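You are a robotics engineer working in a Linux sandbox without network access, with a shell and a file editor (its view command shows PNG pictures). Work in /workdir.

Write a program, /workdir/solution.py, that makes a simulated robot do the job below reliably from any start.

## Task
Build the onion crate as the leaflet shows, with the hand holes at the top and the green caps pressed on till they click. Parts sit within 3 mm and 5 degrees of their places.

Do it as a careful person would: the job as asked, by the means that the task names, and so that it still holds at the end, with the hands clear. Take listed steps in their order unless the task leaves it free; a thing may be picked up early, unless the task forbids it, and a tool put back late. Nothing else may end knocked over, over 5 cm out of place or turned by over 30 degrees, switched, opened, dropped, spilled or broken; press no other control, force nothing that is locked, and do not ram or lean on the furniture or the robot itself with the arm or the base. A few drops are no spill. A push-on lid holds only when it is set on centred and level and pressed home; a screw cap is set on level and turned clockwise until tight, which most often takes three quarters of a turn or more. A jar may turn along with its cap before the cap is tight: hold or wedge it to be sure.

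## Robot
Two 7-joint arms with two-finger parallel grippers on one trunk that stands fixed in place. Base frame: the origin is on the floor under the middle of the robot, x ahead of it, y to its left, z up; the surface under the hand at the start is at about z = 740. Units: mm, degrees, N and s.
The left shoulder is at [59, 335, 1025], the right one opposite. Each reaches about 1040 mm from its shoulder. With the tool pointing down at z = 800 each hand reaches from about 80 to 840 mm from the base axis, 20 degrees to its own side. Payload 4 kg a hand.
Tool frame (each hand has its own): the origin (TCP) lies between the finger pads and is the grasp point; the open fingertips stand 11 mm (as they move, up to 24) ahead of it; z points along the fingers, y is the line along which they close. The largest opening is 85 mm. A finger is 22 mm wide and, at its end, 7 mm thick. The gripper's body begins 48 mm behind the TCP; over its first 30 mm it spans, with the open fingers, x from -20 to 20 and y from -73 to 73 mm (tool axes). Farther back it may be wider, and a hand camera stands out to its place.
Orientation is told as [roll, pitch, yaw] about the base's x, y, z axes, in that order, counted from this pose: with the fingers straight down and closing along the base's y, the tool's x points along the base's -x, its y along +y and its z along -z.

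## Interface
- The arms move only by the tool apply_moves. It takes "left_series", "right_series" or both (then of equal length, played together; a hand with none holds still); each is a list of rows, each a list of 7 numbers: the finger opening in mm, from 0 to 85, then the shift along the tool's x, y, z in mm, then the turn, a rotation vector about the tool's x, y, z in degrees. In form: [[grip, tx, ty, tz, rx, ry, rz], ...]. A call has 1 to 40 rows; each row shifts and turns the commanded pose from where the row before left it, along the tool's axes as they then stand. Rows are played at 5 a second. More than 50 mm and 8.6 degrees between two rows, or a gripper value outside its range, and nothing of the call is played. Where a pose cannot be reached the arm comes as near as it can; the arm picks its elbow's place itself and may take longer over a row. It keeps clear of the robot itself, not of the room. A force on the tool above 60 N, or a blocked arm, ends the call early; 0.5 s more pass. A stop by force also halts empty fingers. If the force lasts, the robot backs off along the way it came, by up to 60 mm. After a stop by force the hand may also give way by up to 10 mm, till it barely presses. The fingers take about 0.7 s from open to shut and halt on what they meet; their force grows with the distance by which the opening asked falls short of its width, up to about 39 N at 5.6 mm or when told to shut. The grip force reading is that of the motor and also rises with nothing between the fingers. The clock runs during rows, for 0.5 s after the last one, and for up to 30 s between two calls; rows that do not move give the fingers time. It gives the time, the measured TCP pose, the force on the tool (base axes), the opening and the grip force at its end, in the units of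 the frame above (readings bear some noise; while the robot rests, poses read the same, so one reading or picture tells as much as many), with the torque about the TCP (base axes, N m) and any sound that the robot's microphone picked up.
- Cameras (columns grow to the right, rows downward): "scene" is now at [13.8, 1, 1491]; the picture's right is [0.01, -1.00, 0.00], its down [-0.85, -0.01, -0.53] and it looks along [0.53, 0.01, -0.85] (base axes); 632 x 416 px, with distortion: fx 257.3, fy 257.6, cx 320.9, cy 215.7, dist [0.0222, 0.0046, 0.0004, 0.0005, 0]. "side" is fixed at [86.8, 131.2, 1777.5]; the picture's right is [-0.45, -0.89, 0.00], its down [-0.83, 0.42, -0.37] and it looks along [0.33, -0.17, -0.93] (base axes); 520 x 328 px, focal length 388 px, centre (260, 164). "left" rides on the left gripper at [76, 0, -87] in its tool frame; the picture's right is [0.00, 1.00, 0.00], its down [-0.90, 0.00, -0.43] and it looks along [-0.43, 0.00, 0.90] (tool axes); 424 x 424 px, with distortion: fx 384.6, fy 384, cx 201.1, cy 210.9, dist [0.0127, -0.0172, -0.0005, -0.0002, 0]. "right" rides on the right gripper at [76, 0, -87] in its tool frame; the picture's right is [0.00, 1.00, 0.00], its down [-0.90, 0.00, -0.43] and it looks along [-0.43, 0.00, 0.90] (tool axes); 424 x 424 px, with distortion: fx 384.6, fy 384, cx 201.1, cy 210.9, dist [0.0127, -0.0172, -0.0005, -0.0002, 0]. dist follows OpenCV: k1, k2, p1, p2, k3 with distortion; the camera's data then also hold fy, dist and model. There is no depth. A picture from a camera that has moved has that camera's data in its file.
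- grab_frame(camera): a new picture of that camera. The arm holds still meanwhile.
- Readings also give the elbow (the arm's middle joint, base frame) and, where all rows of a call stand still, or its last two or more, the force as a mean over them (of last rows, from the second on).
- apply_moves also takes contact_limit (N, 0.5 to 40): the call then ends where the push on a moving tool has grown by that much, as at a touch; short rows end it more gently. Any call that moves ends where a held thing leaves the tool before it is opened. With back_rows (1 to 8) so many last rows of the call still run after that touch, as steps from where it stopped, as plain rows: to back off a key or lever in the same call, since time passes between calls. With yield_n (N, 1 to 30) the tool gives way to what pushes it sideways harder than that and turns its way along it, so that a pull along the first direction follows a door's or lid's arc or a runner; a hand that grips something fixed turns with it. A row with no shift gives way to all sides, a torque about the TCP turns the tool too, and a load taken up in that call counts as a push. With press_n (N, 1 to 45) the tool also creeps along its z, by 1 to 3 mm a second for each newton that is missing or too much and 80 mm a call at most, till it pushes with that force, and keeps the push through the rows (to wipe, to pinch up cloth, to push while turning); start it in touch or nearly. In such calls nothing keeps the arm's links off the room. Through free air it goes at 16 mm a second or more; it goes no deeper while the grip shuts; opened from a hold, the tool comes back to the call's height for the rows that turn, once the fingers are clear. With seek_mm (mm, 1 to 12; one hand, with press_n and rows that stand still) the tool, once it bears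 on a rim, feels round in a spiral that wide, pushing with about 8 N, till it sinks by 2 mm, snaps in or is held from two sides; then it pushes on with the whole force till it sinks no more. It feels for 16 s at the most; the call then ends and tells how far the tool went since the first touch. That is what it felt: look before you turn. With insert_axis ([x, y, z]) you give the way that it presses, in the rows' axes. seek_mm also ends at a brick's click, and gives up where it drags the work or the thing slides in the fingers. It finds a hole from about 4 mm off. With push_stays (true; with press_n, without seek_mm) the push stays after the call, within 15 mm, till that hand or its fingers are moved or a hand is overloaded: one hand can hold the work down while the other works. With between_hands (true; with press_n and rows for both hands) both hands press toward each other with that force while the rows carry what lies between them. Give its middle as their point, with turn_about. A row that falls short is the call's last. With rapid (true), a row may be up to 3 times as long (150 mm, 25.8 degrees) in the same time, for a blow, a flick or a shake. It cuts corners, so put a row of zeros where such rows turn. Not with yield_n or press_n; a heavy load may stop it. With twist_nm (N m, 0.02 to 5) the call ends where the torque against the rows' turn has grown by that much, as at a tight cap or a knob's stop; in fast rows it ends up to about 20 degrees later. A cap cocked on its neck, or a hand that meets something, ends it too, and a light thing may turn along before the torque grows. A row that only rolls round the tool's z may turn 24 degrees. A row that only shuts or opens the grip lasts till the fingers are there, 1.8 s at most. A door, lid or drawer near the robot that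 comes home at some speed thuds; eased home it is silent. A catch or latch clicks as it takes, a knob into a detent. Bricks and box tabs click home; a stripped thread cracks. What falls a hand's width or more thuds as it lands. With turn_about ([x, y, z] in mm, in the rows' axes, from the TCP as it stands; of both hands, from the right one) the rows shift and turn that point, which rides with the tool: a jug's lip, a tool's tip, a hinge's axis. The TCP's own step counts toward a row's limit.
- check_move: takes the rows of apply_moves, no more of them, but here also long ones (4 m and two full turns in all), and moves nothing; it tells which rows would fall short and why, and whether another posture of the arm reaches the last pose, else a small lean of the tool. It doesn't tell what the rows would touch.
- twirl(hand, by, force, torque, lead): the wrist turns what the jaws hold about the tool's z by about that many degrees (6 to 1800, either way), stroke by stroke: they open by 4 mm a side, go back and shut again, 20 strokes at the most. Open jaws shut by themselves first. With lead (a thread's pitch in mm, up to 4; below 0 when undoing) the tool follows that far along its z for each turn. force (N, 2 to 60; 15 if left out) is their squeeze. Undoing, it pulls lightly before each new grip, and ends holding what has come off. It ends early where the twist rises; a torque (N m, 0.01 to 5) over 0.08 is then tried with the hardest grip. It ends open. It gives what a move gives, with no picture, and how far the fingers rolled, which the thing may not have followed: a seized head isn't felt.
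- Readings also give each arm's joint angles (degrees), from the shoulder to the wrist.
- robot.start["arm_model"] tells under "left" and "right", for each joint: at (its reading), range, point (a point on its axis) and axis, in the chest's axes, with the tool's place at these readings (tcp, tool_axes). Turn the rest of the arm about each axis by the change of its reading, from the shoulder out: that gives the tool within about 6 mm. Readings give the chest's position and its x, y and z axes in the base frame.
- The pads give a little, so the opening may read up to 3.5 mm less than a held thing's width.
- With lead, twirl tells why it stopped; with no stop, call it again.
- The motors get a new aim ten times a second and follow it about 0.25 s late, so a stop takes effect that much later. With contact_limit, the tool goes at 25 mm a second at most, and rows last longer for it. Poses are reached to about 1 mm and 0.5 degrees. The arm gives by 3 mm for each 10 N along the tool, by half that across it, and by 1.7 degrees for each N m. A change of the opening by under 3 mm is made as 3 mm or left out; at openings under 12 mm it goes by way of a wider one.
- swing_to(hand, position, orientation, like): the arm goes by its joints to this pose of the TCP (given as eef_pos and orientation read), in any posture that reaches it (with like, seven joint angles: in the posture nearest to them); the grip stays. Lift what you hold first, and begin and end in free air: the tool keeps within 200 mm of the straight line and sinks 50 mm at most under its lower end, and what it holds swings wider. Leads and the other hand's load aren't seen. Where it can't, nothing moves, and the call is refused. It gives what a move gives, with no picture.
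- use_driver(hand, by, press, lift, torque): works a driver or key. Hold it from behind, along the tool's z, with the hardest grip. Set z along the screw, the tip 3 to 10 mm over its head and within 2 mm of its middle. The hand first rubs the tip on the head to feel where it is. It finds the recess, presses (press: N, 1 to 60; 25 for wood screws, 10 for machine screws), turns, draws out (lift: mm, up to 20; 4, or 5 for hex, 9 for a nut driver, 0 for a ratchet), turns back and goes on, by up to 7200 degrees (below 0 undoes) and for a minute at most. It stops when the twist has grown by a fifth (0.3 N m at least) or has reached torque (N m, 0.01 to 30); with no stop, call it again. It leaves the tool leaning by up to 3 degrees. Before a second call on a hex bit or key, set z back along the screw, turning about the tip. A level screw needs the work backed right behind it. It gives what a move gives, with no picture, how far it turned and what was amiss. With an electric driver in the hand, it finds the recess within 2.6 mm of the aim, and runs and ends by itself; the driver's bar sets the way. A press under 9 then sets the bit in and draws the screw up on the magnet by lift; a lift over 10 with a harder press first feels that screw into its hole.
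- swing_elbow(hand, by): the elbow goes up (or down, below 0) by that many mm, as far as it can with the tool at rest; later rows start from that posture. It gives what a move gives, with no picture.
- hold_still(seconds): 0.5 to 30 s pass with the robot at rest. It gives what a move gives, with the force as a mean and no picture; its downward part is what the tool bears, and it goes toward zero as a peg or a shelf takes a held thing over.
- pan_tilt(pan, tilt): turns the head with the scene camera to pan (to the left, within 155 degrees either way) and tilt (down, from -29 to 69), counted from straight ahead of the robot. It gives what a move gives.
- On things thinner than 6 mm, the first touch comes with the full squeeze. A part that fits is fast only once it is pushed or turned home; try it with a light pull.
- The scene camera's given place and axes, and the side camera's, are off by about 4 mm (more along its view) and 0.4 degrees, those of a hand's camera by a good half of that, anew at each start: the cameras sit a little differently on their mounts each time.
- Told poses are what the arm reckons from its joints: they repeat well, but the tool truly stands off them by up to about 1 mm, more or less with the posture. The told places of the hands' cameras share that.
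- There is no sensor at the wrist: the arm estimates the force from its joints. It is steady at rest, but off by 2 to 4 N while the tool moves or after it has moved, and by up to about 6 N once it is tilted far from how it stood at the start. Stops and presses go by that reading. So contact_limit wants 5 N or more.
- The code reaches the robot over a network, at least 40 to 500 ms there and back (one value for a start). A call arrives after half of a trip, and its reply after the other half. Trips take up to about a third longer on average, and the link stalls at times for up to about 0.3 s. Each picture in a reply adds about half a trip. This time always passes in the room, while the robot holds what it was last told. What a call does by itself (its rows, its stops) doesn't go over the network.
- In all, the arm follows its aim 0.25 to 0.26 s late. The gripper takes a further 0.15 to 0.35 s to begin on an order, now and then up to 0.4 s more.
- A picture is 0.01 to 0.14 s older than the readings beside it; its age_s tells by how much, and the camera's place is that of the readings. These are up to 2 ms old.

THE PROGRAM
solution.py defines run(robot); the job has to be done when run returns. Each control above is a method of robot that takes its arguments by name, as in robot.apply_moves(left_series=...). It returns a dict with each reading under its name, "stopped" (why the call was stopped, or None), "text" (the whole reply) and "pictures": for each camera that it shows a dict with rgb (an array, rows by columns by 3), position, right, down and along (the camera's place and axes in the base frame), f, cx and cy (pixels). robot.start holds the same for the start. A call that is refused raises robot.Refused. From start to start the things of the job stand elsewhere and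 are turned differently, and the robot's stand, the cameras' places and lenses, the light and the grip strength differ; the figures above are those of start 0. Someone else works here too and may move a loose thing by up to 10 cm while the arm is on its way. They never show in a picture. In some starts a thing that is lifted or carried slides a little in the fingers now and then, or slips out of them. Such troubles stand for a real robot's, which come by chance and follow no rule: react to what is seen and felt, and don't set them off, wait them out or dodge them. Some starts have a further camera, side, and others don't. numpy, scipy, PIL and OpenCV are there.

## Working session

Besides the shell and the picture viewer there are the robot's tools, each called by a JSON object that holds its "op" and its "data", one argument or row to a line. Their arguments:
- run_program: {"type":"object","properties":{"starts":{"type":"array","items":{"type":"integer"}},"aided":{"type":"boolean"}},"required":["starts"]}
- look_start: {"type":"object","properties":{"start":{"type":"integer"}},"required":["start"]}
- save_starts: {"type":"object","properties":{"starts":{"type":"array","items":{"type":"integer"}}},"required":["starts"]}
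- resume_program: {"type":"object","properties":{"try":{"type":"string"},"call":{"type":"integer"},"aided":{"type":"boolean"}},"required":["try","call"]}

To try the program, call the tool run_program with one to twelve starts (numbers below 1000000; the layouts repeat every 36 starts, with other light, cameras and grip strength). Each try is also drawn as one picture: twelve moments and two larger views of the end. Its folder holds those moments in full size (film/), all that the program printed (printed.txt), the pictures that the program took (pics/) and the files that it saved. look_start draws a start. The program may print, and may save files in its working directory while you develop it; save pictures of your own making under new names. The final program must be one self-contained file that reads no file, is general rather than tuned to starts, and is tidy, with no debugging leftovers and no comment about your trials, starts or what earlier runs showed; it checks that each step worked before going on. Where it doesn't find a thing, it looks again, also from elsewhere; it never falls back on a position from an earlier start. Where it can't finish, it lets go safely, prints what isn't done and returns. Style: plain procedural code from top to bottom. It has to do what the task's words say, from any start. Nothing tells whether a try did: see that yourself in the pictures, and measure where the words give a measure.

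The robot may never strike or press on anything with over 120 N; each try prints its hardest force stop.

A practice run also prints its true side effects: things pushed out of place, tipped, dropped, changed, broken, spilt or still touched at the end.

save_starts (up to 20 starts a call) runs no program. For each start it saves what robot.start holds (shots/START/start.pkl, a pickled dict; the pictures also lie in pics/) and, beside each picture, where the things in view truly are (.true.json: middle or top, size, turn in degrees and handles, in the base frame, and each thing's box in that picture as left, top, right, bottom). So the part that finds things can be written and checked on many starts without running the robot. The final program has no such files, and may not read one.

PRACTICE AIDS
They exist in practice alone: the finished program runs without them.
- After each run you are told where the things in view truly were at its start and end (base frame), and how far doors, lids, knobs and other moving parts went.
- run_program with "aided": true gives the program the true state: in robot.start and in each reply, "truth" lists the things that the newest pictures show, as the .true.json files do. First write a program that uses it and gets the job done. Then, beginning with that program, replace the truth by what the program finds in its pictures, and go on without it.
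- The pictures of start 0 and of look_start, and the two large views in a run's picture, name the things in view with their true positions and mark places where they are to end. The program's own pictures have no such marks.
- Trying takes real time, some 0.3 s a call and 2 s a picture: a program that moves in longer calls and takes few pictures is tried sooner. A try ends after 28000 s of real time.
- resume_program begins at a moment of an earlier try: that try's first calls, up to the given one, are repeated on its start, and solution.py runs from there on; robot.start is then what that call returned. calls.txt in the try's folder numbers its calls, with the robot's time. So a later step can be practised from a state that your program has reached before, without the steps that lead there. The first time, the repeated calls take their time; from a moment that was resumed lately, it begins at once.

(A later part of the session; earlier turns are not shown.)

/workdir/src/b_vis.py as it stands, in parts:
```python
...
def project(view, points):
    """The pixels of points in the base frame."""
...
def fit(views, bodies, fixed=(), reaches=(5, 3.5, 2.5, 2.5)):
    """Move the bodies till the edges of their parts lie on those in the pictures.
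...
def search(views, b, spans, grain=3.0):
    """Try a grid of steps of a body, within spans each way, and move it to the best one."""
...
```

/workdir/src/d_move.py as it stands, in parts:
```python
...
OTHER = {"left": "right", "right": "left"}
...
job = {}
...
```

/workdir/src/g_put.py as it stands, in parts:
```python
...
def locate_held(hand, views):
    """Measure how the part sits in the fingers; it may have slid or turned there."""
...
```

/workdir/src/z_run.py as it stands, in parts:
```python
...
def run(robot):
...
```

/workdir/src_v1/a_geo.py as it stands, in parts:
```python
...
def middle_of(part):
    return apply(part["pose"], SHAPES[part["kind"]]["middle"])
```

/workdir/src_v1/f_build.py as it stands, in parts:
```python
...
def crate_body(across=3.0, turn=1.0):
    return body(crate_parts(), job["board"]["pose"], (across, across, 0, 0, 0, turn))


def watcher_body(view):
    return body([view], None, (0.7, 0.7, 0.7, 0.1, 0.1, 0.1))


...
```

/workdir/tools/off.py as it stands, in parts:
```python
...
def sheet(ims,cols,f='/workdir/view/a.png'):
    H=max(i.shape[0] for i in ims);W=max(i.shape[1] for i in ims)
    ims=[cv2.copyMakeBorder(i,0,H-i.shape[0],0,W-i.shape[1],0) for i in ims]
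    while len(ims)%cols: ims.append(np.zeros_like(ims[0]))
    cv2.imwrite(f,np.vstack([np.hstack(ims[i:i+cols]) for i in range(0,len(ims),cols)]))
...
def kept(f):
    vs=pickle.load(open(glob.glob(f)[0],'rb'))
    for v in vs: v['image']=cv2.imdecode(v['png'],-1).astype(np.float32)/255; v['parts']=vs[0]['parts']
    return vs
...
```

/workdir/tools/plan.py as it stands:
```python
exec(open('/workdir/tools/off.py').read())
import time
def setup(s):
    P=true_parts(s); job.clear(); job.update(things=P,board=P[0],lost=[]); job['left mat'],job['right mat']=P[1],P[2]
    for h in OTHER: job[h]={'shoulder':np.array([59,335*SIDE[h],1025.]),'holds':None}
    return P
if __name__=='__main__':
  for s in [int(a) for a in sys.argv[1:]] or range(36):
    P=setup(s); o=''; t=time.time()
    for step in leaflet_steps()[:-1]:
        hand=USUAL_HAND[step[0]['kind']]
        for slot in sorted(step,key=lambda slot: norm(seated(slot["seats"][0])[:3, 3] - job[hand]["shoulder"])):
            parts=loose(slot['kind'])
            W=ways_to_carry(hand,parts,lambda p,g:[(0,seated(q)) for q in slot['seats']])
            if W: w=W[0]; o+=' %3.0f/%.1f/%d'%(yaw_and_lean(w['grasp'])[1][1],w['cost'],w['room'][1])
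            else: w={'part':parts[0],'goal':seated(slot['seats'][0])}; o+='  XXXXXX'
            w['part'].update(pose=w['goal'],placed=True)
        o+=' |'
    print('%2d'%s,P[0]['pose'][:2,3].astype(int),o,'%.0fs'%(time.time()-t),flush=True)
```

View /workdir/view/a.png

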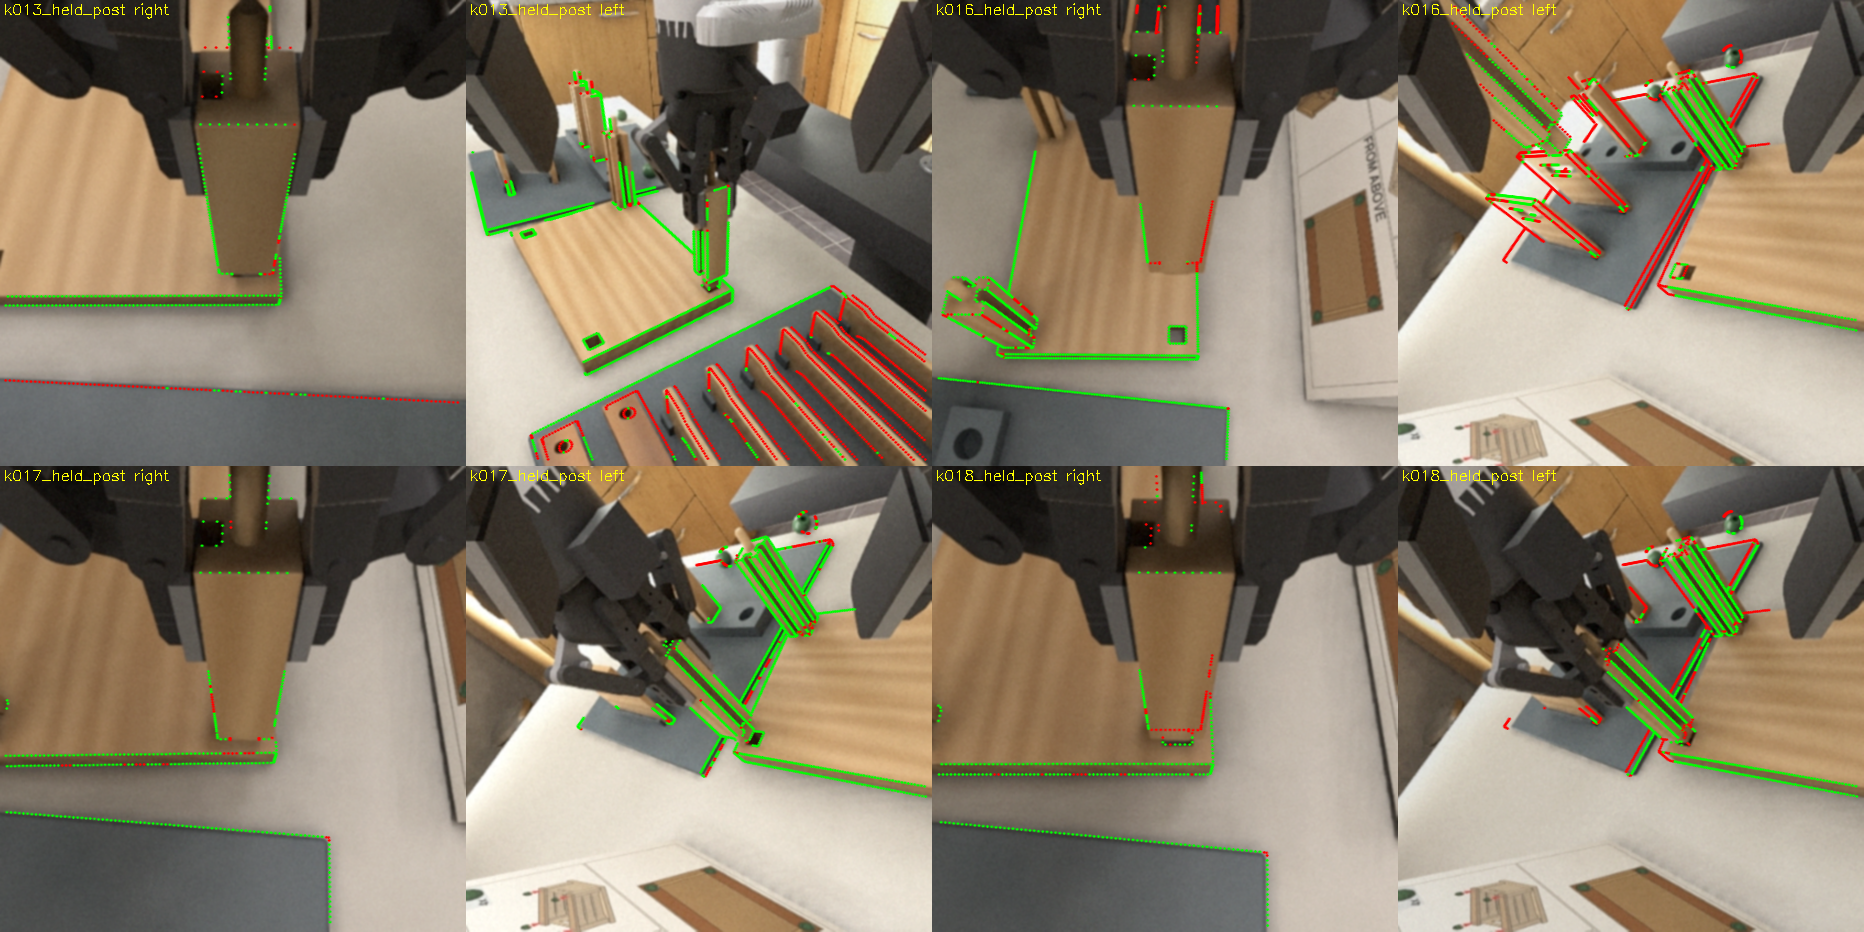

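```bash
cd /workdir && awk '$1>=225 && $1<=262' runs/014_start4/log.txt | cut -c1-150 | head -16; echo; awk '$1>=222 && $1<=250' runs/014_start8/log.txt | grep -v crate| cut -c1-150 | head -12;  echo; for s in 0 1 2 3 4 5 8 9 10; do echo "== $s"; grep held runs/014_start$s/log.txt | python3 -c "
import sys,re
for l in sys.stdin:
    m=re.search(r'held \[(.*?)\] f',l)
    if m:
        v=[float(x) for x in m.group(1).split()]
        if max(map(abs,v))>3.5: print(l.rstrip()[:140])
"; done
```

```text
 229.5   crate [ 0.29  0.04 -0.07] 0.92 413 [-3.01  0.84  1.03]
 229.5   held [-0.28 -0.07  0.29 -0.07 -0.6  -0.2 ] f 0.92 422 (array([ 0.44,  1.5 , -0.62]), 177.0, 1)
 229.5   off [ -1.14  -0.67 159.63  -1.09   0.65  -0.62] 1.76
 240.3   crate [-0.3   0.23  0.04] 0.93 415 [-2.86  0.84  0.86]
 240.3   held [ 0.78  0.05 -0.32 -0.    0.42  0.2 ] f 0.94 368 (array([ 0.86,  1.26, -0.72]), 177.0, 1)
 240.3   off [-0.58 -1.3  -0.28  0.38 -0.3   0.04] 2.46
 245.3   crate [-0.14  0.18 -0.01] 0.94 413 [-2.68  0.94  0.91]
 245.3   held [ 0.14 -0.02 -0.01 -0.03  0.02 -0.13] f 0.93 359 (array([ 0.41,  0.57, -0.61]), 177.0, 0)
 245.3   off [-0.5   1.08 -0.39  0.4   0.21 -0.03] 1.32
 250.1   crate [-0.31  0.15  0.1 ] 0.93 414 [-2.76  0.79  0.73]
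 250.1   held [-0.01  0.01 -0.05 -0.04  0.04 -0.21] f 0.93 362 (array([ 0.18,  1.21, -0.18]), 177.0, 0)
 250.1   off [-0.74 -0.61  0.18 -0.07  0.24 -0.31] 1.08
 253.5   push 22.94 8 stopped [-0.4  0.1 -5.6] [0.8, -0.9, -1.0]
 253.5 down short 14.34
 253.5   crate [ 0.08  0.01 -0.01] 0.94 409 [-2.87  0.87  0.88]
 253.5   held [-0.05 -0.07  0.32  0.18  0.33 -0.09] f 0.92 358 (array([ 0.63,  1.35, -0.95]), 177.0, 0)

 222.1 take post [ 0.2  -0.19 -0.   -0.   -0.04 -0.26] found 0.93 106 lag [ 2.63  0.19 -0.33] (array([-0.24, -0.69, -0.  ]), -88.0, 0)
 227.8 gripped True 23.9 [0.7, -0.8, 2.3]
 232.9   held [-0.13 -0.1  -0.19 -0.04  0.    0.48] f 0.96 269 (array([-0.29, -0.14, -0.05]), -163.0, 0)
 232.9   off [ -3.07  -0.63 159.05  -0.02   0.16   0.31] 3.22
 243.2   held [ 0.15 -0.04 -0.3  -0.   -0.08  0.09] f 0.9 199 (array([-0.07, -0.67, -0.09]), -163.0, 0)
 243.2   off [-0.4  -0.21  0.09  0.    0.03 -0.02] 0.46
 246.2   push 22.8 8 stopped [ 0.2 -0.2 -6.8] [-0.7, -0.1, -0.8]
 246.2 down short 13.0
 246.2   held [-0.03 -0.06 -0.15 -0.13  0.13 -0.24] f 0.88 192 (array([-0.25,  0.3 ,  0.77]), -163.0, 0)
 246.2 then 0.69 14.0

== 0
 441.7   held [-0.2   0.07 -3.64  0.08  0.59  0.18] f 0.82 215 (array([-0.91,  0.03, -0.05]), -179.0, 1)
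 492.0   held [ -6.38   0.41  -1.81  -0.11 -20.09   0.62] f 0.83 226 (array([-0.66, -0.47, -0.37]), -179.0, 20)
 765.4   held [ 0.01  0.49 -4.64  0.94 -0.05 -0.09] f 0.86 244 (array([-0.14,  0.67, -0.23]), 90.0, 0)
== 1
 291.1   held [  1.84   0.13 -20.51   0.2   -0.02   0.02] f 0.89 166 (array([-0.61,  0.55, -0.07]), 4.0, 0)
== 2
== 3
 948.1   held [ 2.72 -0.06 -3.67 -0.   -0.   -0.  ] f 0.9 30 (array([ -91.09,   14.53, -142.39]), 36.0, 106)
== 4
== 5
 291.8   held [ 0.12 -0.02 -5.84  0.11  0.17 -0.03] f 0.9 171 (array([ 1.06,  0.85, -0.65]), 6.0, 0)
 633.1   held [ 0.29  0.09 -3.9   0.97 -0.51  0.13] f 0.97 259 (array([-0.16,  0.61, -0.67]), 96.0, 1)
== 8
 366.0   held [  2.57   0.37 -23.63   0.27  -0.24   0.42] f 0.67 306 (array([-0.53,  0.16, -0.95]), -73.0, 0)
== 9
== 10
```

```bash
cd /workdir && awk '$1>=1240 && $1<=1700' runs/014_start3/log.txt | grep -v -E "crate|held|push|off|check" | cut -c1-190 | tail -32; echo; awk '$1>=960 && $1<=1070' runs/014_start10/log.txt | grep -v -E "crate|held|push|off" | cut -c1-170 | head -12
```

```text
1328.0    hole 0.74 [-0.85  0.3   0.44]
1328.0 cap [ 415.36 -107.92  759.77] tilt 114.52 0.7
1328.0 turn right 7.36 (2.0, 4) leans [  0. -40.] [ 0.   54.52] to [ 505.05 -319.41  753.03] [-0.17  0.3   0.94]
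1363.5 take cap [ 0.06  1.35 -0.14 -0.   -0.    0.  ] found 0.47 55 lag [ 2.24 -1.99  1.99] (array([ 0.3 , -1.39,  0.23]), 63.0, 106)
1370.0 gripped True 24.0 [-0.4, 0.2, 1.9]
1399.9    resync right [ 0.73  2.85  4.27 -0.07 -1.    0.58]
1412.9    hole 0.33 [-0.85  0.48 -0.23]
1412.9 cap [ 499.87 -317.01  759.68] tilt 79.84 0.51
1412.9 turn right 4.22 (1.5, 2) leans [  0. -20.] [ 0.   39.84] to [ 512.68 -108.06  753.03] [-0.3   0.17  0.94]
1446.3 take cap [ 0.21  0.66  1.16  0.   -0.    0.  ] found 0.55 44 lag [ 0.76  0.6  -0.25] (array([-0.22, -0.93, -0.68]), -167.0, 0)
1453.1 gripped True 24.0 [-1.0, 0.1, 0.8]
1481.1    hole 0.7 [-0.83  0.22  0.51]
1481.1 cap [ 513.82 -114.52  759.1 ] tilt 116.71 0.48
1481.1 turn right 0.4 (2.9, 0) leans [ 0. -0.] [ 0.   10.71] to [ 418.9  -108.68  765.67] [-0.83  0.48 -0.28]
1508.9 take cap [-0.91 -2.81  1.8   0.   -0.   -0.  ] found 0.62 55 lag [0.89 0.43 1.24] (array([-0.11, -0.27,  0.9 ]), 62.0, 106)
1515.7 gripped True 24.0 [1.2, 0.0, -0.3]
1543.2    hole 0.58 [ 0.69 -0.52  0.49]
1543.2 cap [ 406.25 -101.76  759.72] tilt 113.88 0.66
1543.2 turn right 7.15 (1.7, 6) leans [  0. -50.] [ 0.   43.88] to [ 505.05 -319.41  753.03] [-0.17  0.3   0.94]
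1582.7 take cap [ 0.7  -0.67 -1.59  0.   -0.   -0.  ] found 0.6 50 lag [ 1.07 -0.08  0.04] (array([-1.02,  2.33,  0.28]), -131.0, 106)
1589.5 gripped True 23.2 [1.2, 0.1, -0.4]
1615.6    hole 0.33 [-0.85  0.48 -0.23]
1615.6 cap [ 502.81 -319.54  759.5 ] tilt 82.2 0.59
1615.6 turn right 3.99 (3.2, 4) leans [  0. -30.] [ 0.  32.2] to [ 512.68 -108.06  753.03] [-0.3   0.17  0.94]
1626.5 take cap [ 0.07  1.08  0.51  0.   -0.    0.  ] found 0.93 42 lag [-0.74  0.76  0.74] (array([-0.78, -0.16, -0.5 ]), -166.0, 0)
1633.0 gripped True 24.0 [-0.7, 1.0, 0.8]
1648.1 SETBACK no cap could be taken
1658.3    home right [-28.0, 10.8, 1.6, 88.2, -0.3, 81.1, 119.8]
1662.3 board [-0.73  1.13  0.    0.   -0.    0.07] 0.84 0.0 [544.38  75.17 758.     0.     0.   -88.34]
1677.3    hole 0.74 [-0.95 -0.06  0.3 ]
1677.3 cap [ 518.69 -100.98  759.54] tilt 108.86 0.43
1677.3 SETBACK no cap could be taken

 968.5 take cap [ 0.24  0.14 -0.    0.    0.    0.  ] found 0.89 40 lag [-0.95 -1.48 -0.26] (array([ 76.1 , 102.56,  -0.35]), 37.0, 0)
 974.4 gripped True 23.5 [1.0, 0.5, 1.0]
 988.1 down short 1.5
 991.3    NEW heard snap
 997.4 placed [-0.2  -0.16 -1.16  0.   -0.    0.  ] 0.81 0.26 -1.16 snap (array([-114.98,  -49.5 , -122.34]), 37.0, 0)
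1011.6    hole 0.48 [-0.95 -0.18 -0.27]
1011.6 cap [ 511.15 -168.47  751.47] tilt 160.0 0.4
1011.6 SETBACK no cap could be taken
1057.7 board [-2.3  -1.19 -0.   -0.   -0.    0.21] 0.69 0.0 [557.75 -18.79 758.    -0.     0.   -88.6 ]
1061.2 board [-1.67 -1.34 -0.   -0.    0.    0.07] 0.81 0.0 [557.62 -19.42 758.    -0.     0.   -88.75]
1066.3 board [-0.67  0.41 -0.   -0.   -0.    0.12] 0.82 0.0 [558.01 -18.74 758.    -0.     0.   -88.63]
1066.3 SETBACK no cap could be taken
```

```bash
cd /workdir && awk '$1>=790 && $1<=1240' runs/014_start5/log.txt | grep -v -E "crate|push|check|resync|home|down short" | cut -c1-165 | head -48; echo; awk '$1>=1215 && $1<=1300' runs/014_start9/log.txt | grep -E "cap|hole" | cut -c1-170 | head -8
```

```text
 791.1   held [0.83 0.   0.29 0.44 0.15 0.24] f 0.97 372 (array([-0.99,  0.53,  0.28]), 96.0, 1)
 791.1   off [ 1.07  0.95 34.42  0.74 -0.18  0.12] 1.63
 795.9   held [-0.27 -0.03 -0.04 -0.05 -0.03 -0.06] f 0.96 360 (array([-0.31, -0.04,  0.21]), 96.0, 0)
 795.9   off [-0.19  0.29  0.49  0.19 -0.15  0.03] 0.41
 806.5 placed [ 0.62  0.79 -0.31  0.17  0.12  0.05] 0.88 1.1 -0.02  (array([-0.96,  0.93,  0.31]), 96.0, 0)
 819.8    hole 0.19 [-0.5   0.87 -0.04]
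 819.8 cap [ 290.26 -334.12  759.33] tilt 0.0 0.86
 819.8 WAY right cap 0.68 room (2.1, 0) grasp [ 2.26  1.3  26.77] [ -0. -10.] rolls -17 -90
 831.5 take cap [-6.05  2.73 -0.   -0.   -0.    0.  ] found 0.18 32 lag [-2.5  -0.73  0.72] (array([  0.79, 208.38,  -0.33]), 141.0, 0)
 831.5 SETBACK the cap is not where it was
 845.6 board [-0.07  0.71  0.    0.    0.    0.1 ] 0.87 0.0 [525.2   78.73 758.    -0.    -0.   -83.69]
 859.0    hole 0.19 [-0.46  0.84  0.28]
 859.0 cap [ 275.14 -255.32  759.5 ] tilt 0.0 0.77
 859.0 WAY right cap 0.67 room (2.3, 0) grasp [ 1.3   2.26 26.77] [ -0. -10.] rolls -12 -61
 873.2 take cap [-0.09  0.82 -0.   -0.    0.   -0.  ] found 0.83 24 lag [-1.02 -0.95 -0.07] (array([  9.95, 131.5 ,  -0.5 ]), 141.0, 0)
 879.0 gripped True 23.7 [-0.6, -2.0, -1.2]
 884.2   held [ 0.74 -0.11 -0.65 -0.   -0.   -0.  ] f 0.81 47 (array([-185.81,  -89.35, -172.49]), 141.0, 0)
 884.2   off [ 0.83  0.06 33.69  0.03  0.06  0.08] 0.84
 889.1   held [-0.38 -0.01  0.03 -0.   -0.   -0.  ] f 0.75 45 (array([-185.77,  -90.51, -139.24]), 141.0, 0)
 889.1   off [-0.53 -0.17  0.44  0.03  0.08 -0.52] 0.56
 892.2   held [ 0.17  0.   -0.11 -0.   -0.   -0.  ] f 0.78 44 (array([-186.43,  -91.15, -132.91]), 141.0, 0)
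 892.2 then 1.86 9.41
 917.3   held [ 1.26  0.02 -0.99 -0.   -0.    0.  ] f 0.82 43 (array([-314.28, -102.85, -171.41]), 141.0, 0)
 917.3   off [-1.32 -0.12 32.61 -0.01  0.1  -0.07] 1.32
 921.7   held [ 0.1   0.03 -0.1  -0.   -0.   -0.  ] f 0.8 32 (array([-314.59, -103.32, -138.72]), 141.0, 0)
 921.7   off [-0.44 -0.33 -0.08 -0.    0.12  0.03] 0.55
 928.0    NEW heard snap
 934.2 placed [-0.54 -0.06 -1.07 -0.    0.   -0.  ] 0.84 0.54 -1.07 snap (array([-314.15, -103.42, -122.43]), 141.0, 0)
 947.4    hole 0.18 [-0.63  0.77  0.11]
 947.4 cap [ 293.48 -186.87  759.37] tilt 0.0 0.7
 947.4 WAY right cap 0.43 room (2.1, 0) grasp [ 1.3   2.26 26.77] [ -0. -10.] rolls -10 -62
 959.6 take cap [ 0.02  0.55 -0.   -0.    0.    0.  ] found 0.68 30 lag [-1.23  0.3  -0.05] (array([-8.5 , 63.32, -0.37]), 141.0, 0)
 965.5 gripped True 23.7 [-0.7, -1.2, -0.1]
 970.8   held [ 1.42 -0.07 -1.08 -0.   -0.   -0.  ] f 0.89 28 (array([-184.25,  -89.03, -171.39]), 141.0, 0)
 970.8   off [ 0.54 -1.46 32.59  0.12 -0.36 -0.03] 1.56
 975.1   held [ 0.56 -0.01 -0.67 -0.   -0.   -0.  ] f 1.0 28 (array([-184.43,  -89.79, -138.19]), 141.0, 0)
 975.1   off [ 0.03 -0.84 -0.61  0.17  0.17 -0.02] 0.87
 978.5   held [ 0.07 -0.   -0.06 -0.   -0.   -0.  ] f 0.93 28 (array([-184.62,  -89.74, -138.27]), 141.0, 0)
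 978.5   off [-0.12 -0.89 -0.53 -0.23  0.26 -0.08] 0.9
 984.1   held [ 1.12  0.04  0.38 -0.   -0.    0.  ] f 0.86 28 (array([-185.4 ,  -91.21, -124.39]), 141.0, 0)
 984.1 then 1.19 0.89
 999.6 placed [ 0.45 -0.05  1.54 -0.    0.    0.  ] 0.8 0.46 1.54  (array([-185.72,  -90.19, -125.04]), 141.0, 0)
1006.3    NEW heard snap
1016.2 placed [ 0.66 -0.56  1.34  0.   -0.    0.  ] 0.79 0.86 1.34 snap (array([-184.94,  -89.96, -124.84]), 141.0, 0)
1030.3    hole 0.23 [-0.4   0.83  0.4 ]
1030.3 cap [ 283.78 -124.97  759.42] tilt 0.0 0.69
1030.3 WAY right cap 0.39 room (2.2, 0) grasp [ 1.3   2.26 26.77] [ -0. -10.] rolls -13 88
1039.9 take cap [ 0.06  1.21  0.    0.    0.   -0.  ] found 0.65 30 lag [-0.62  0.23  0.08] (array([ 1.17,  0.76, -0.42]), 141.0, 0)

1224.7    hole 0.19 [-0.78  0.48  0.41]
1224.7 cap [292.92 -49.86 759.49] tilt 0.0 0.71
1224.7 WAY right cap 0.8 room (2.7, 2) grasp [ 5.13 -0.   28.1 ] [-0. 20.] rolls 136 -26
1240.4 take cap [-4.67 -8.16 -0.   -0.   -0.    0.  ] found 0.22 40 lag [-0.09 -0.89 -0.05] (array([ 47.75, -21.98,  -0.49]), 68.0, 0)
1240.4 SETBACK the cap is not where it was
1286.9    hole 0.1 [-0.91  0.35  0.24]
1286.9 cap [337.24 -81.02 759.49] tilt 0.0 0.73
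1286.9 WAY right cap 0.8 room (2.7, 2) grasp [ 4.44 -2.57 28.1 ] [ 0. 20.] rolls 124 -26
```

```bash
cd /workdir && cat > tools/capcrops.py <<'EOF'
exec(open('/workdir/tools/off.py').read())
def cap_of(views):
    c=[p for p in views[0]['parts'] if p['kind']=='cap' and not p.get('placed')]
    return min(c,key=lambda p:sum(norm(project(v,middle_of(p))-v['centre']) for v in views))
if __name__=='__main__':
  ims=[]
  for f in sys.argv[1:]:
    vs=kept(f); cap=cap_of(vs)
    for v in vs:
        u=project(v,middle_of(cap)); im=cv2.getRectSubPix((v['image'][:,:,::-1]**0.7*255).astype(np.uint8),(56,56),tuple(map(float,u)))
        im=cv2.resize(im[::-1,::-1],None,fx=3.5,fy=3.5,interpolation=cv2.INTER_CUBIC); cv2.putText(im,f.split('/')[-2][2:]+f.split('/')[-1][:4],(3,12),0,0.4,(0,255,255),1); ims.append(im)
  sheet(ims,9)
EOF
ls runs/014_start3/k*[0-9]_cap.pkl runs/014_start10/k*[0-9]_cap.pkl runs/011_start*/k*[0-9]_cap.pkl | tr '\n' ' '; python3 tools/capcrops.py $(ls runs/014_start3/k*[0-9]_cap.pkl | tail -7) $(ls runs/014_start10/k*[0-9]_cap.pkl | tail -2) runs/011_start*/k*[0-9]_cap.pkl
```

```text
runs/011_start25/k001_cap.pkl runs/011_start25/k002_cap.pkl runs/011_start7/k001_cap.pkl runs/011_start7/k002_cap.pkl runs/014_start10/k073_cap.pkl runs/014_start10/k079_cap.pkl runs/014_start10/k085_cap.pkl runs/014_start10/k090_cap.pkl runs/014_start3/k078_cap.pkl runs/014_start3/k084_cap.pkl runs/014_start3/k090_cap.pkl runs/014_start3/k096_cap.pkl runs/014_start3/k098_cap.pkl runs/014_start3/k100_cap.pkl runs/014_start3/k102_cap.pkl runs/014_start3/k104_cap.pkl runs/014_start3/k106_cap.pkl runs/014_start3/k108_cap.pkl runs/014_start3/k110_cap.pkl runs/014_start3/k113_cap.pkl Traceback (most recent call last):
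  File "/workdir/tools/capcrops.py", line 8, in <module>
    vs=kept(f); cap=cap_of(vs)
                    ~~~~~~^^^^
  File "/workdir/tools/capcrops.py", line 4, in cap_of
    return min(c,key=lambda p:sum(norm(project(v,middle_of(p))-v['centre']) for v in views))
ValueError: min() iterable argument is empty
```

View /workdir/view/a.png

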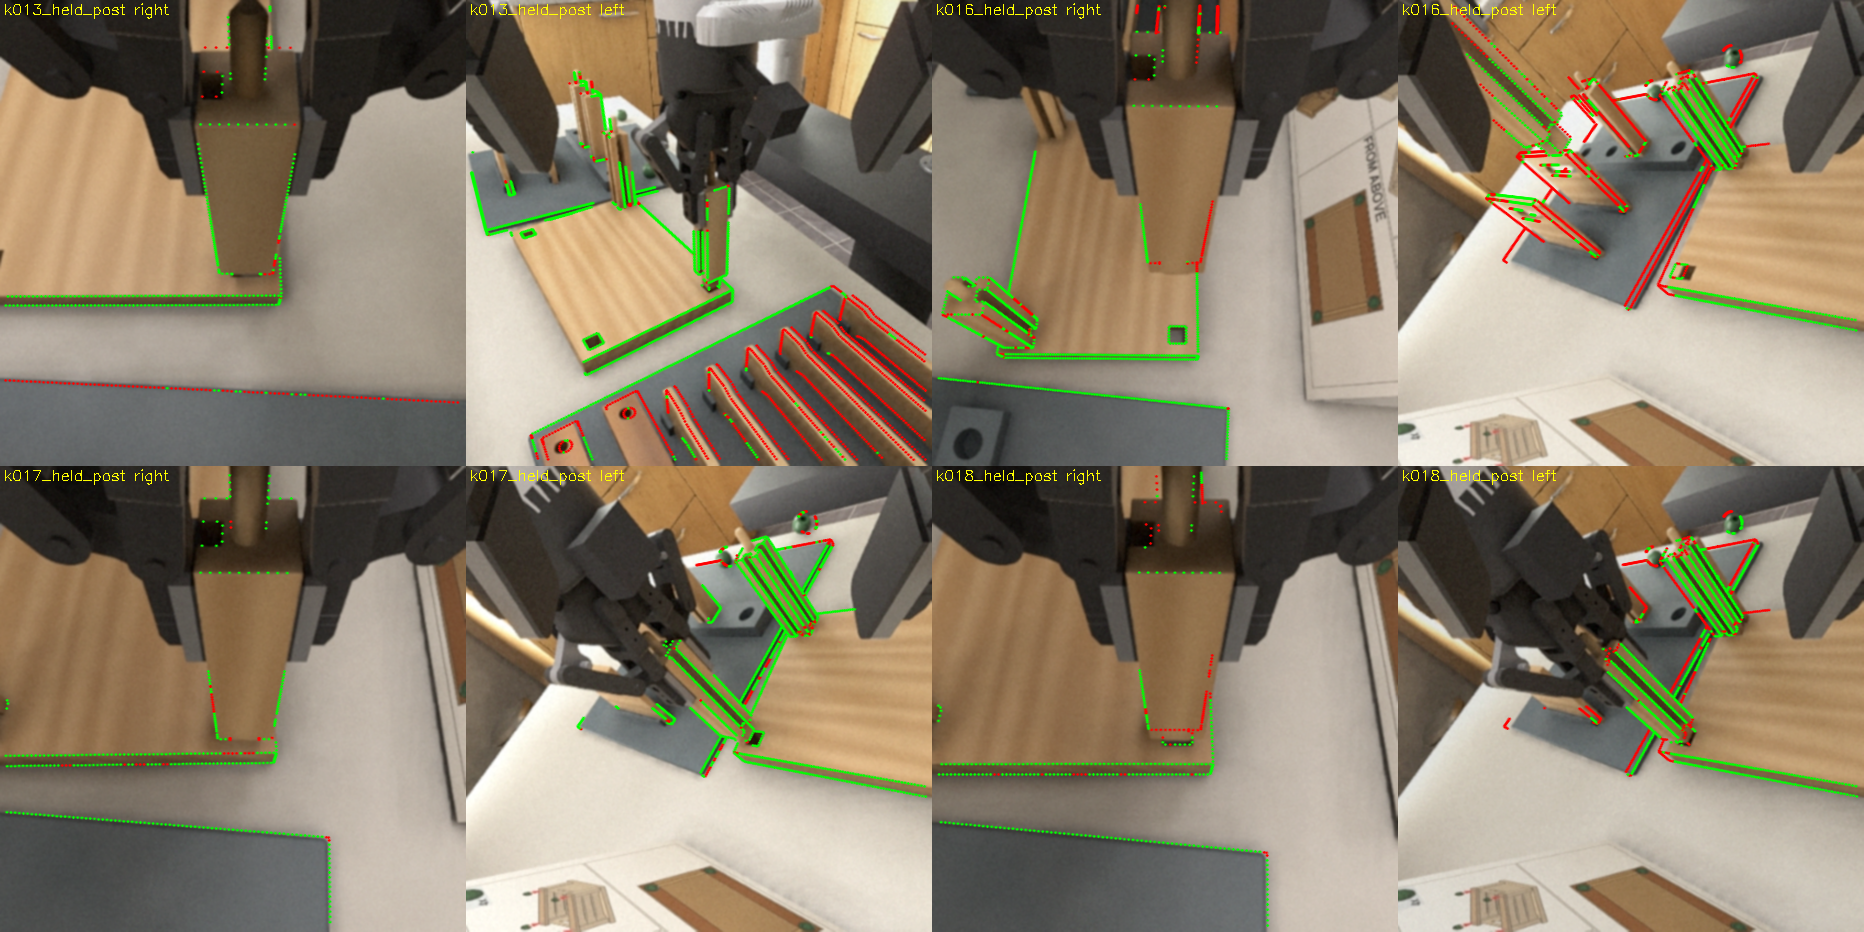

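```bash
cd /workdir && python3 tools/capcrops.py runs/014_start3/k{096,098,100,102,104,106,108,110}_cap.pkl runs/014_start10/k090_cap.pkl
```

```text
(no output)
```

View /workdir/view/a.png

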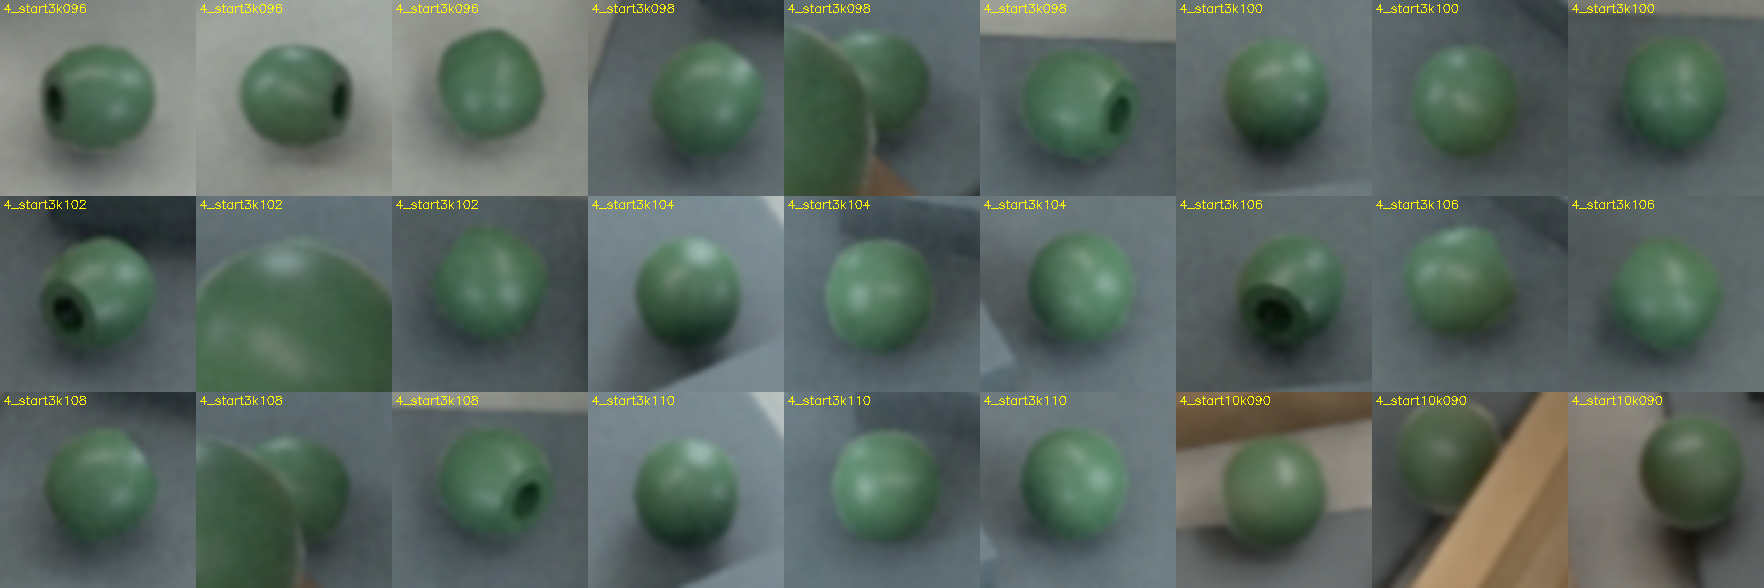

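```bash
cd /workdir && awk '$1>=1040 && $1<=1260' runs/014_start5/log.txt | grep -v -E "crate|push|check|resync|home|down short" | cut -c1-150 | head -12; python3 -m cProfile -s tottime tools/plan.py 0 2>&1 | head -24 | cut -c1-130
```

```text
1046.0 gripped True 23.7 [1.4, -0.3, -0.2]
1051.7   held [ 1.27 -0.17  0.35  0.   -0.   -0.  ] f 0.87 33 (array([-0.2 ,  0.51,  1.28]), -124.0, 3)
1051.7   off [-0.82 -0.46 33.92  0.11 -0.02 -0.11] 0.95
1057.3   held [ 0.45  0.05 -0.36  0.   -0.    0.  ] f 0.73 33 (array([-1.1 ,  1.25,  1.74]), -124.0, 3)
1057.3   off [-0.06 -0.53 -0.54  0.08  0.06  0.37] 0.55
1074.1 placed [ 0.66  0.66  1.47 -0.    0.   -0.  ] 0.76 0.93 1.47  (array([1.56, 0.47, 0.03]), -133.0, 0)
1087.1    NEW heard snap
1093.5 placed [-0.39  1.35 -1.   -0.    0.   -0.  ] 0.86 1.4 -1.0 snap (array([1.62, 1.48, 1.5 ]), -133.0, 0)
1125.7    hole 0.19 [-0.67  0.74 -0.01]
1125.7 cap [ 339.72 -306.29  759.45] tilt 0.0 0.91
1125.7 WAY right cap 0.79 room (2.7, 2) grasp [ 0.    5.13 28.1 ] [  0. -20.] rolls 9 122
1143.0 take cap [-0.16  0.96 -0.   -0.    0.    0.  ] found 0.78 50 lag [-1.11 -1.25  0.28] (array([108.43, 482.33, 123.55]), -133.0, 0)
 0 [535  30]    0/0.0/0   0/0.0/0  10/0.1/0  20/0.9/0 |   0/0.0/0 -10/0.2/0 |   0/0.2/0   0/0.2/0 |   0/0.3/0 -10/0.5/4 | -10/0.5/
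         13053543 function calls (12883459 primitive calls) in 53.979 seconds

   Ordered by: internal time

   ncalls  tottime  percall  cumtime  percall filename:lineno(function)
   234342   22.061    0.000   36.877    0.000 <string>:836(distance_to_boxes)
   594549   14.495    0.000   14.495    0.000 {method 'reduce' of 'numpy.ufunc' objects}
   395296    2.757    0.000    2.869    0.000 <string>:54(apply)
   249171    2.034    0.000    4.390    0.000 _linalg.py:557(inv)
    22353    1.364    0.000    2.086    0.000 <string>:682(box_corners)
     9405    1.229    0.000   47.407    0.005 <string>:822(clearance)
   288202    0.975    0.000    1.733    0.000 _linalg.py:2623(norm)
    32672    0.962    0.000    2.263    0.000 <string>:656(posture)
   143089    0.848    0.000    0.848    0.000 {built-in method numpy.array}
    31277    0.447    0.000    0.603    0.000 <string>:21(frame)
   255674    0.363    0.000    0.714    0.000 _linalg.py:207(_commonType)
   220884    0.287    0.000    0.287    0.000 {method 'dot' of 'numpy.ndarray' objects}
   255677    0.248    0.000    0.556    0.000 _ufunc_config.py:448(__enter__)
   732231    0.227    0.000    0.335    0.000 _linalg.py:187(isComplexType)
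    67319    0.214    0.000    0.685    0.000 <string>:70(unit)
  1276748    0.209    0.000    0.209    0.000 {built-in method builtins.issubclass}
   953885    0.206    0.000    0.206    0.000 {built-in method numpy.asarray}
   255646    0.205    0.000    0.314    0.000 _linalg.py:182(_makearray)
```

```bash
cd /workdir && cat > /tmp/p2.py <<'EOF'
exec(open('/workdir/tools/off.py').read())
import cProfile,pstats
def go():
  for f in sorted(glob.glob('runs/014_start0/k*held_slat.pkl'))[-6:]:
    views=kept(f); tool=views[0]['tool']; P=views[0]['parts']
    job.update(things=P,board=P[0])
    part=min([p for p in P if p['kind']=='slat' and not p.get('placed')],key=lambda p:norm(middle_of(p)-tool[:3,3]))
    for h in OTHER: job[h]={'holds':part}
    fit(views, [crate_body(), watcher_body(views[1])], reaches=(7, 5, 3.5, 2.5))
    globals()['log']=lambda *a:None; globals()['truth_near']=lambda *a:None
    locate_held('left',views)
cProfile.run('go()','/tmp/prof'); pstats.Stats('/tmp/prof').sort_stats('cumtime').print_stats(14)
EOF
python3 /tmp/p2.py | grep -v '^$' | cut -c1-120 | head -22
```

```text
Sun Dec 27 12:29:35 2026    /tmp/prof
         1078818 function calls (1078808 primitive calls) in 17.502 seconds
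   Ordered by: cumulative time
   List reduced from 312 to 14 due to restriction <14>
   ncalls  tottime  percall  cumtime  percall filename:lineno(function)
        1    0.000    0.000   17.502   17.502 {built-in method builtins.exec}
        1    0.000    0.000   17.502   17.502 <string>:1(<module>)
        1    0.002    0.002   17.502   17.502 /tmp/p2.py:3(go)
        6    0.000    0.000   13.426    2.238 <string>:1245(locate_held)
        6    0.000    0.000   11.376    1.896 <string>:489(locate)
        6    0.714    0.119   10.669    1.778 <string>:453(search)
       24    0.061    0.003    6.747    0.281 <string>:396(fit)
      156    0.177    0.001    5.093    0.033 <string>:326(visible_edges)
      936    1.545    0.002    4.494    0.005 <string>:281(unhidden)
     3056    4.296    0.001    4.464    0.001 <string>:241(project)
    71567    3.613    0.000    3.613    0.000 {method 'reduce' of 'numpy.ufunc' objects}
      284    2.614    0.009    2.614    0.009 {built-in method numpy._core._multiarray_umath.c_einsum}
    46877    1.640    0.000    1.657    0.000 <string>:54(apply)
```

```bash
cd /workdir; wc -l src/*; ls runs tools; cat tools/build.sh
```

```text
  227 src/a_geo.py
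  282 src/b_vis.py
  108 src/c_find.py
  280 src/d_move.py
   37 src/dev.py
  113 src/e_job.py
  186 src/f_take.py
  213 src/g_put.py
  115 src/h_more.py
   24 src/i_lost.py
   96 src/z_run.py
 1681 total
runs:
003_start0
004_start0
005_start0
006_start0
007_start0
008_start1
008_start11
008_start2
008_start3
008_start7
008_start8
009_start0
009_start19
010_start0
011_start25
011_start7
012_start0
012_start6
012_start7
013_start0
014_start0
014_start1
014_start10
014_start2
014_start3
014_start4
014_start5
014_start7
014_start8
014_start9

tools:
base.py
build.sh
cal.py
capcrops.py
grid.py
mont.py
off.py
plan.py
show.py
summ.py
t_held.py
vis.py
#!/bin/bash
# build.sh [final]
cd /workdir
if [ "$1" = final ]; then cat src/[a-z]_*.py | grep -v '#DEV' > solution.py; else cat src/[a-z]_*.py src/dev.py $2 > solution.py; fi
python3 -m py_compile solution.py && wc -l solution.py
```

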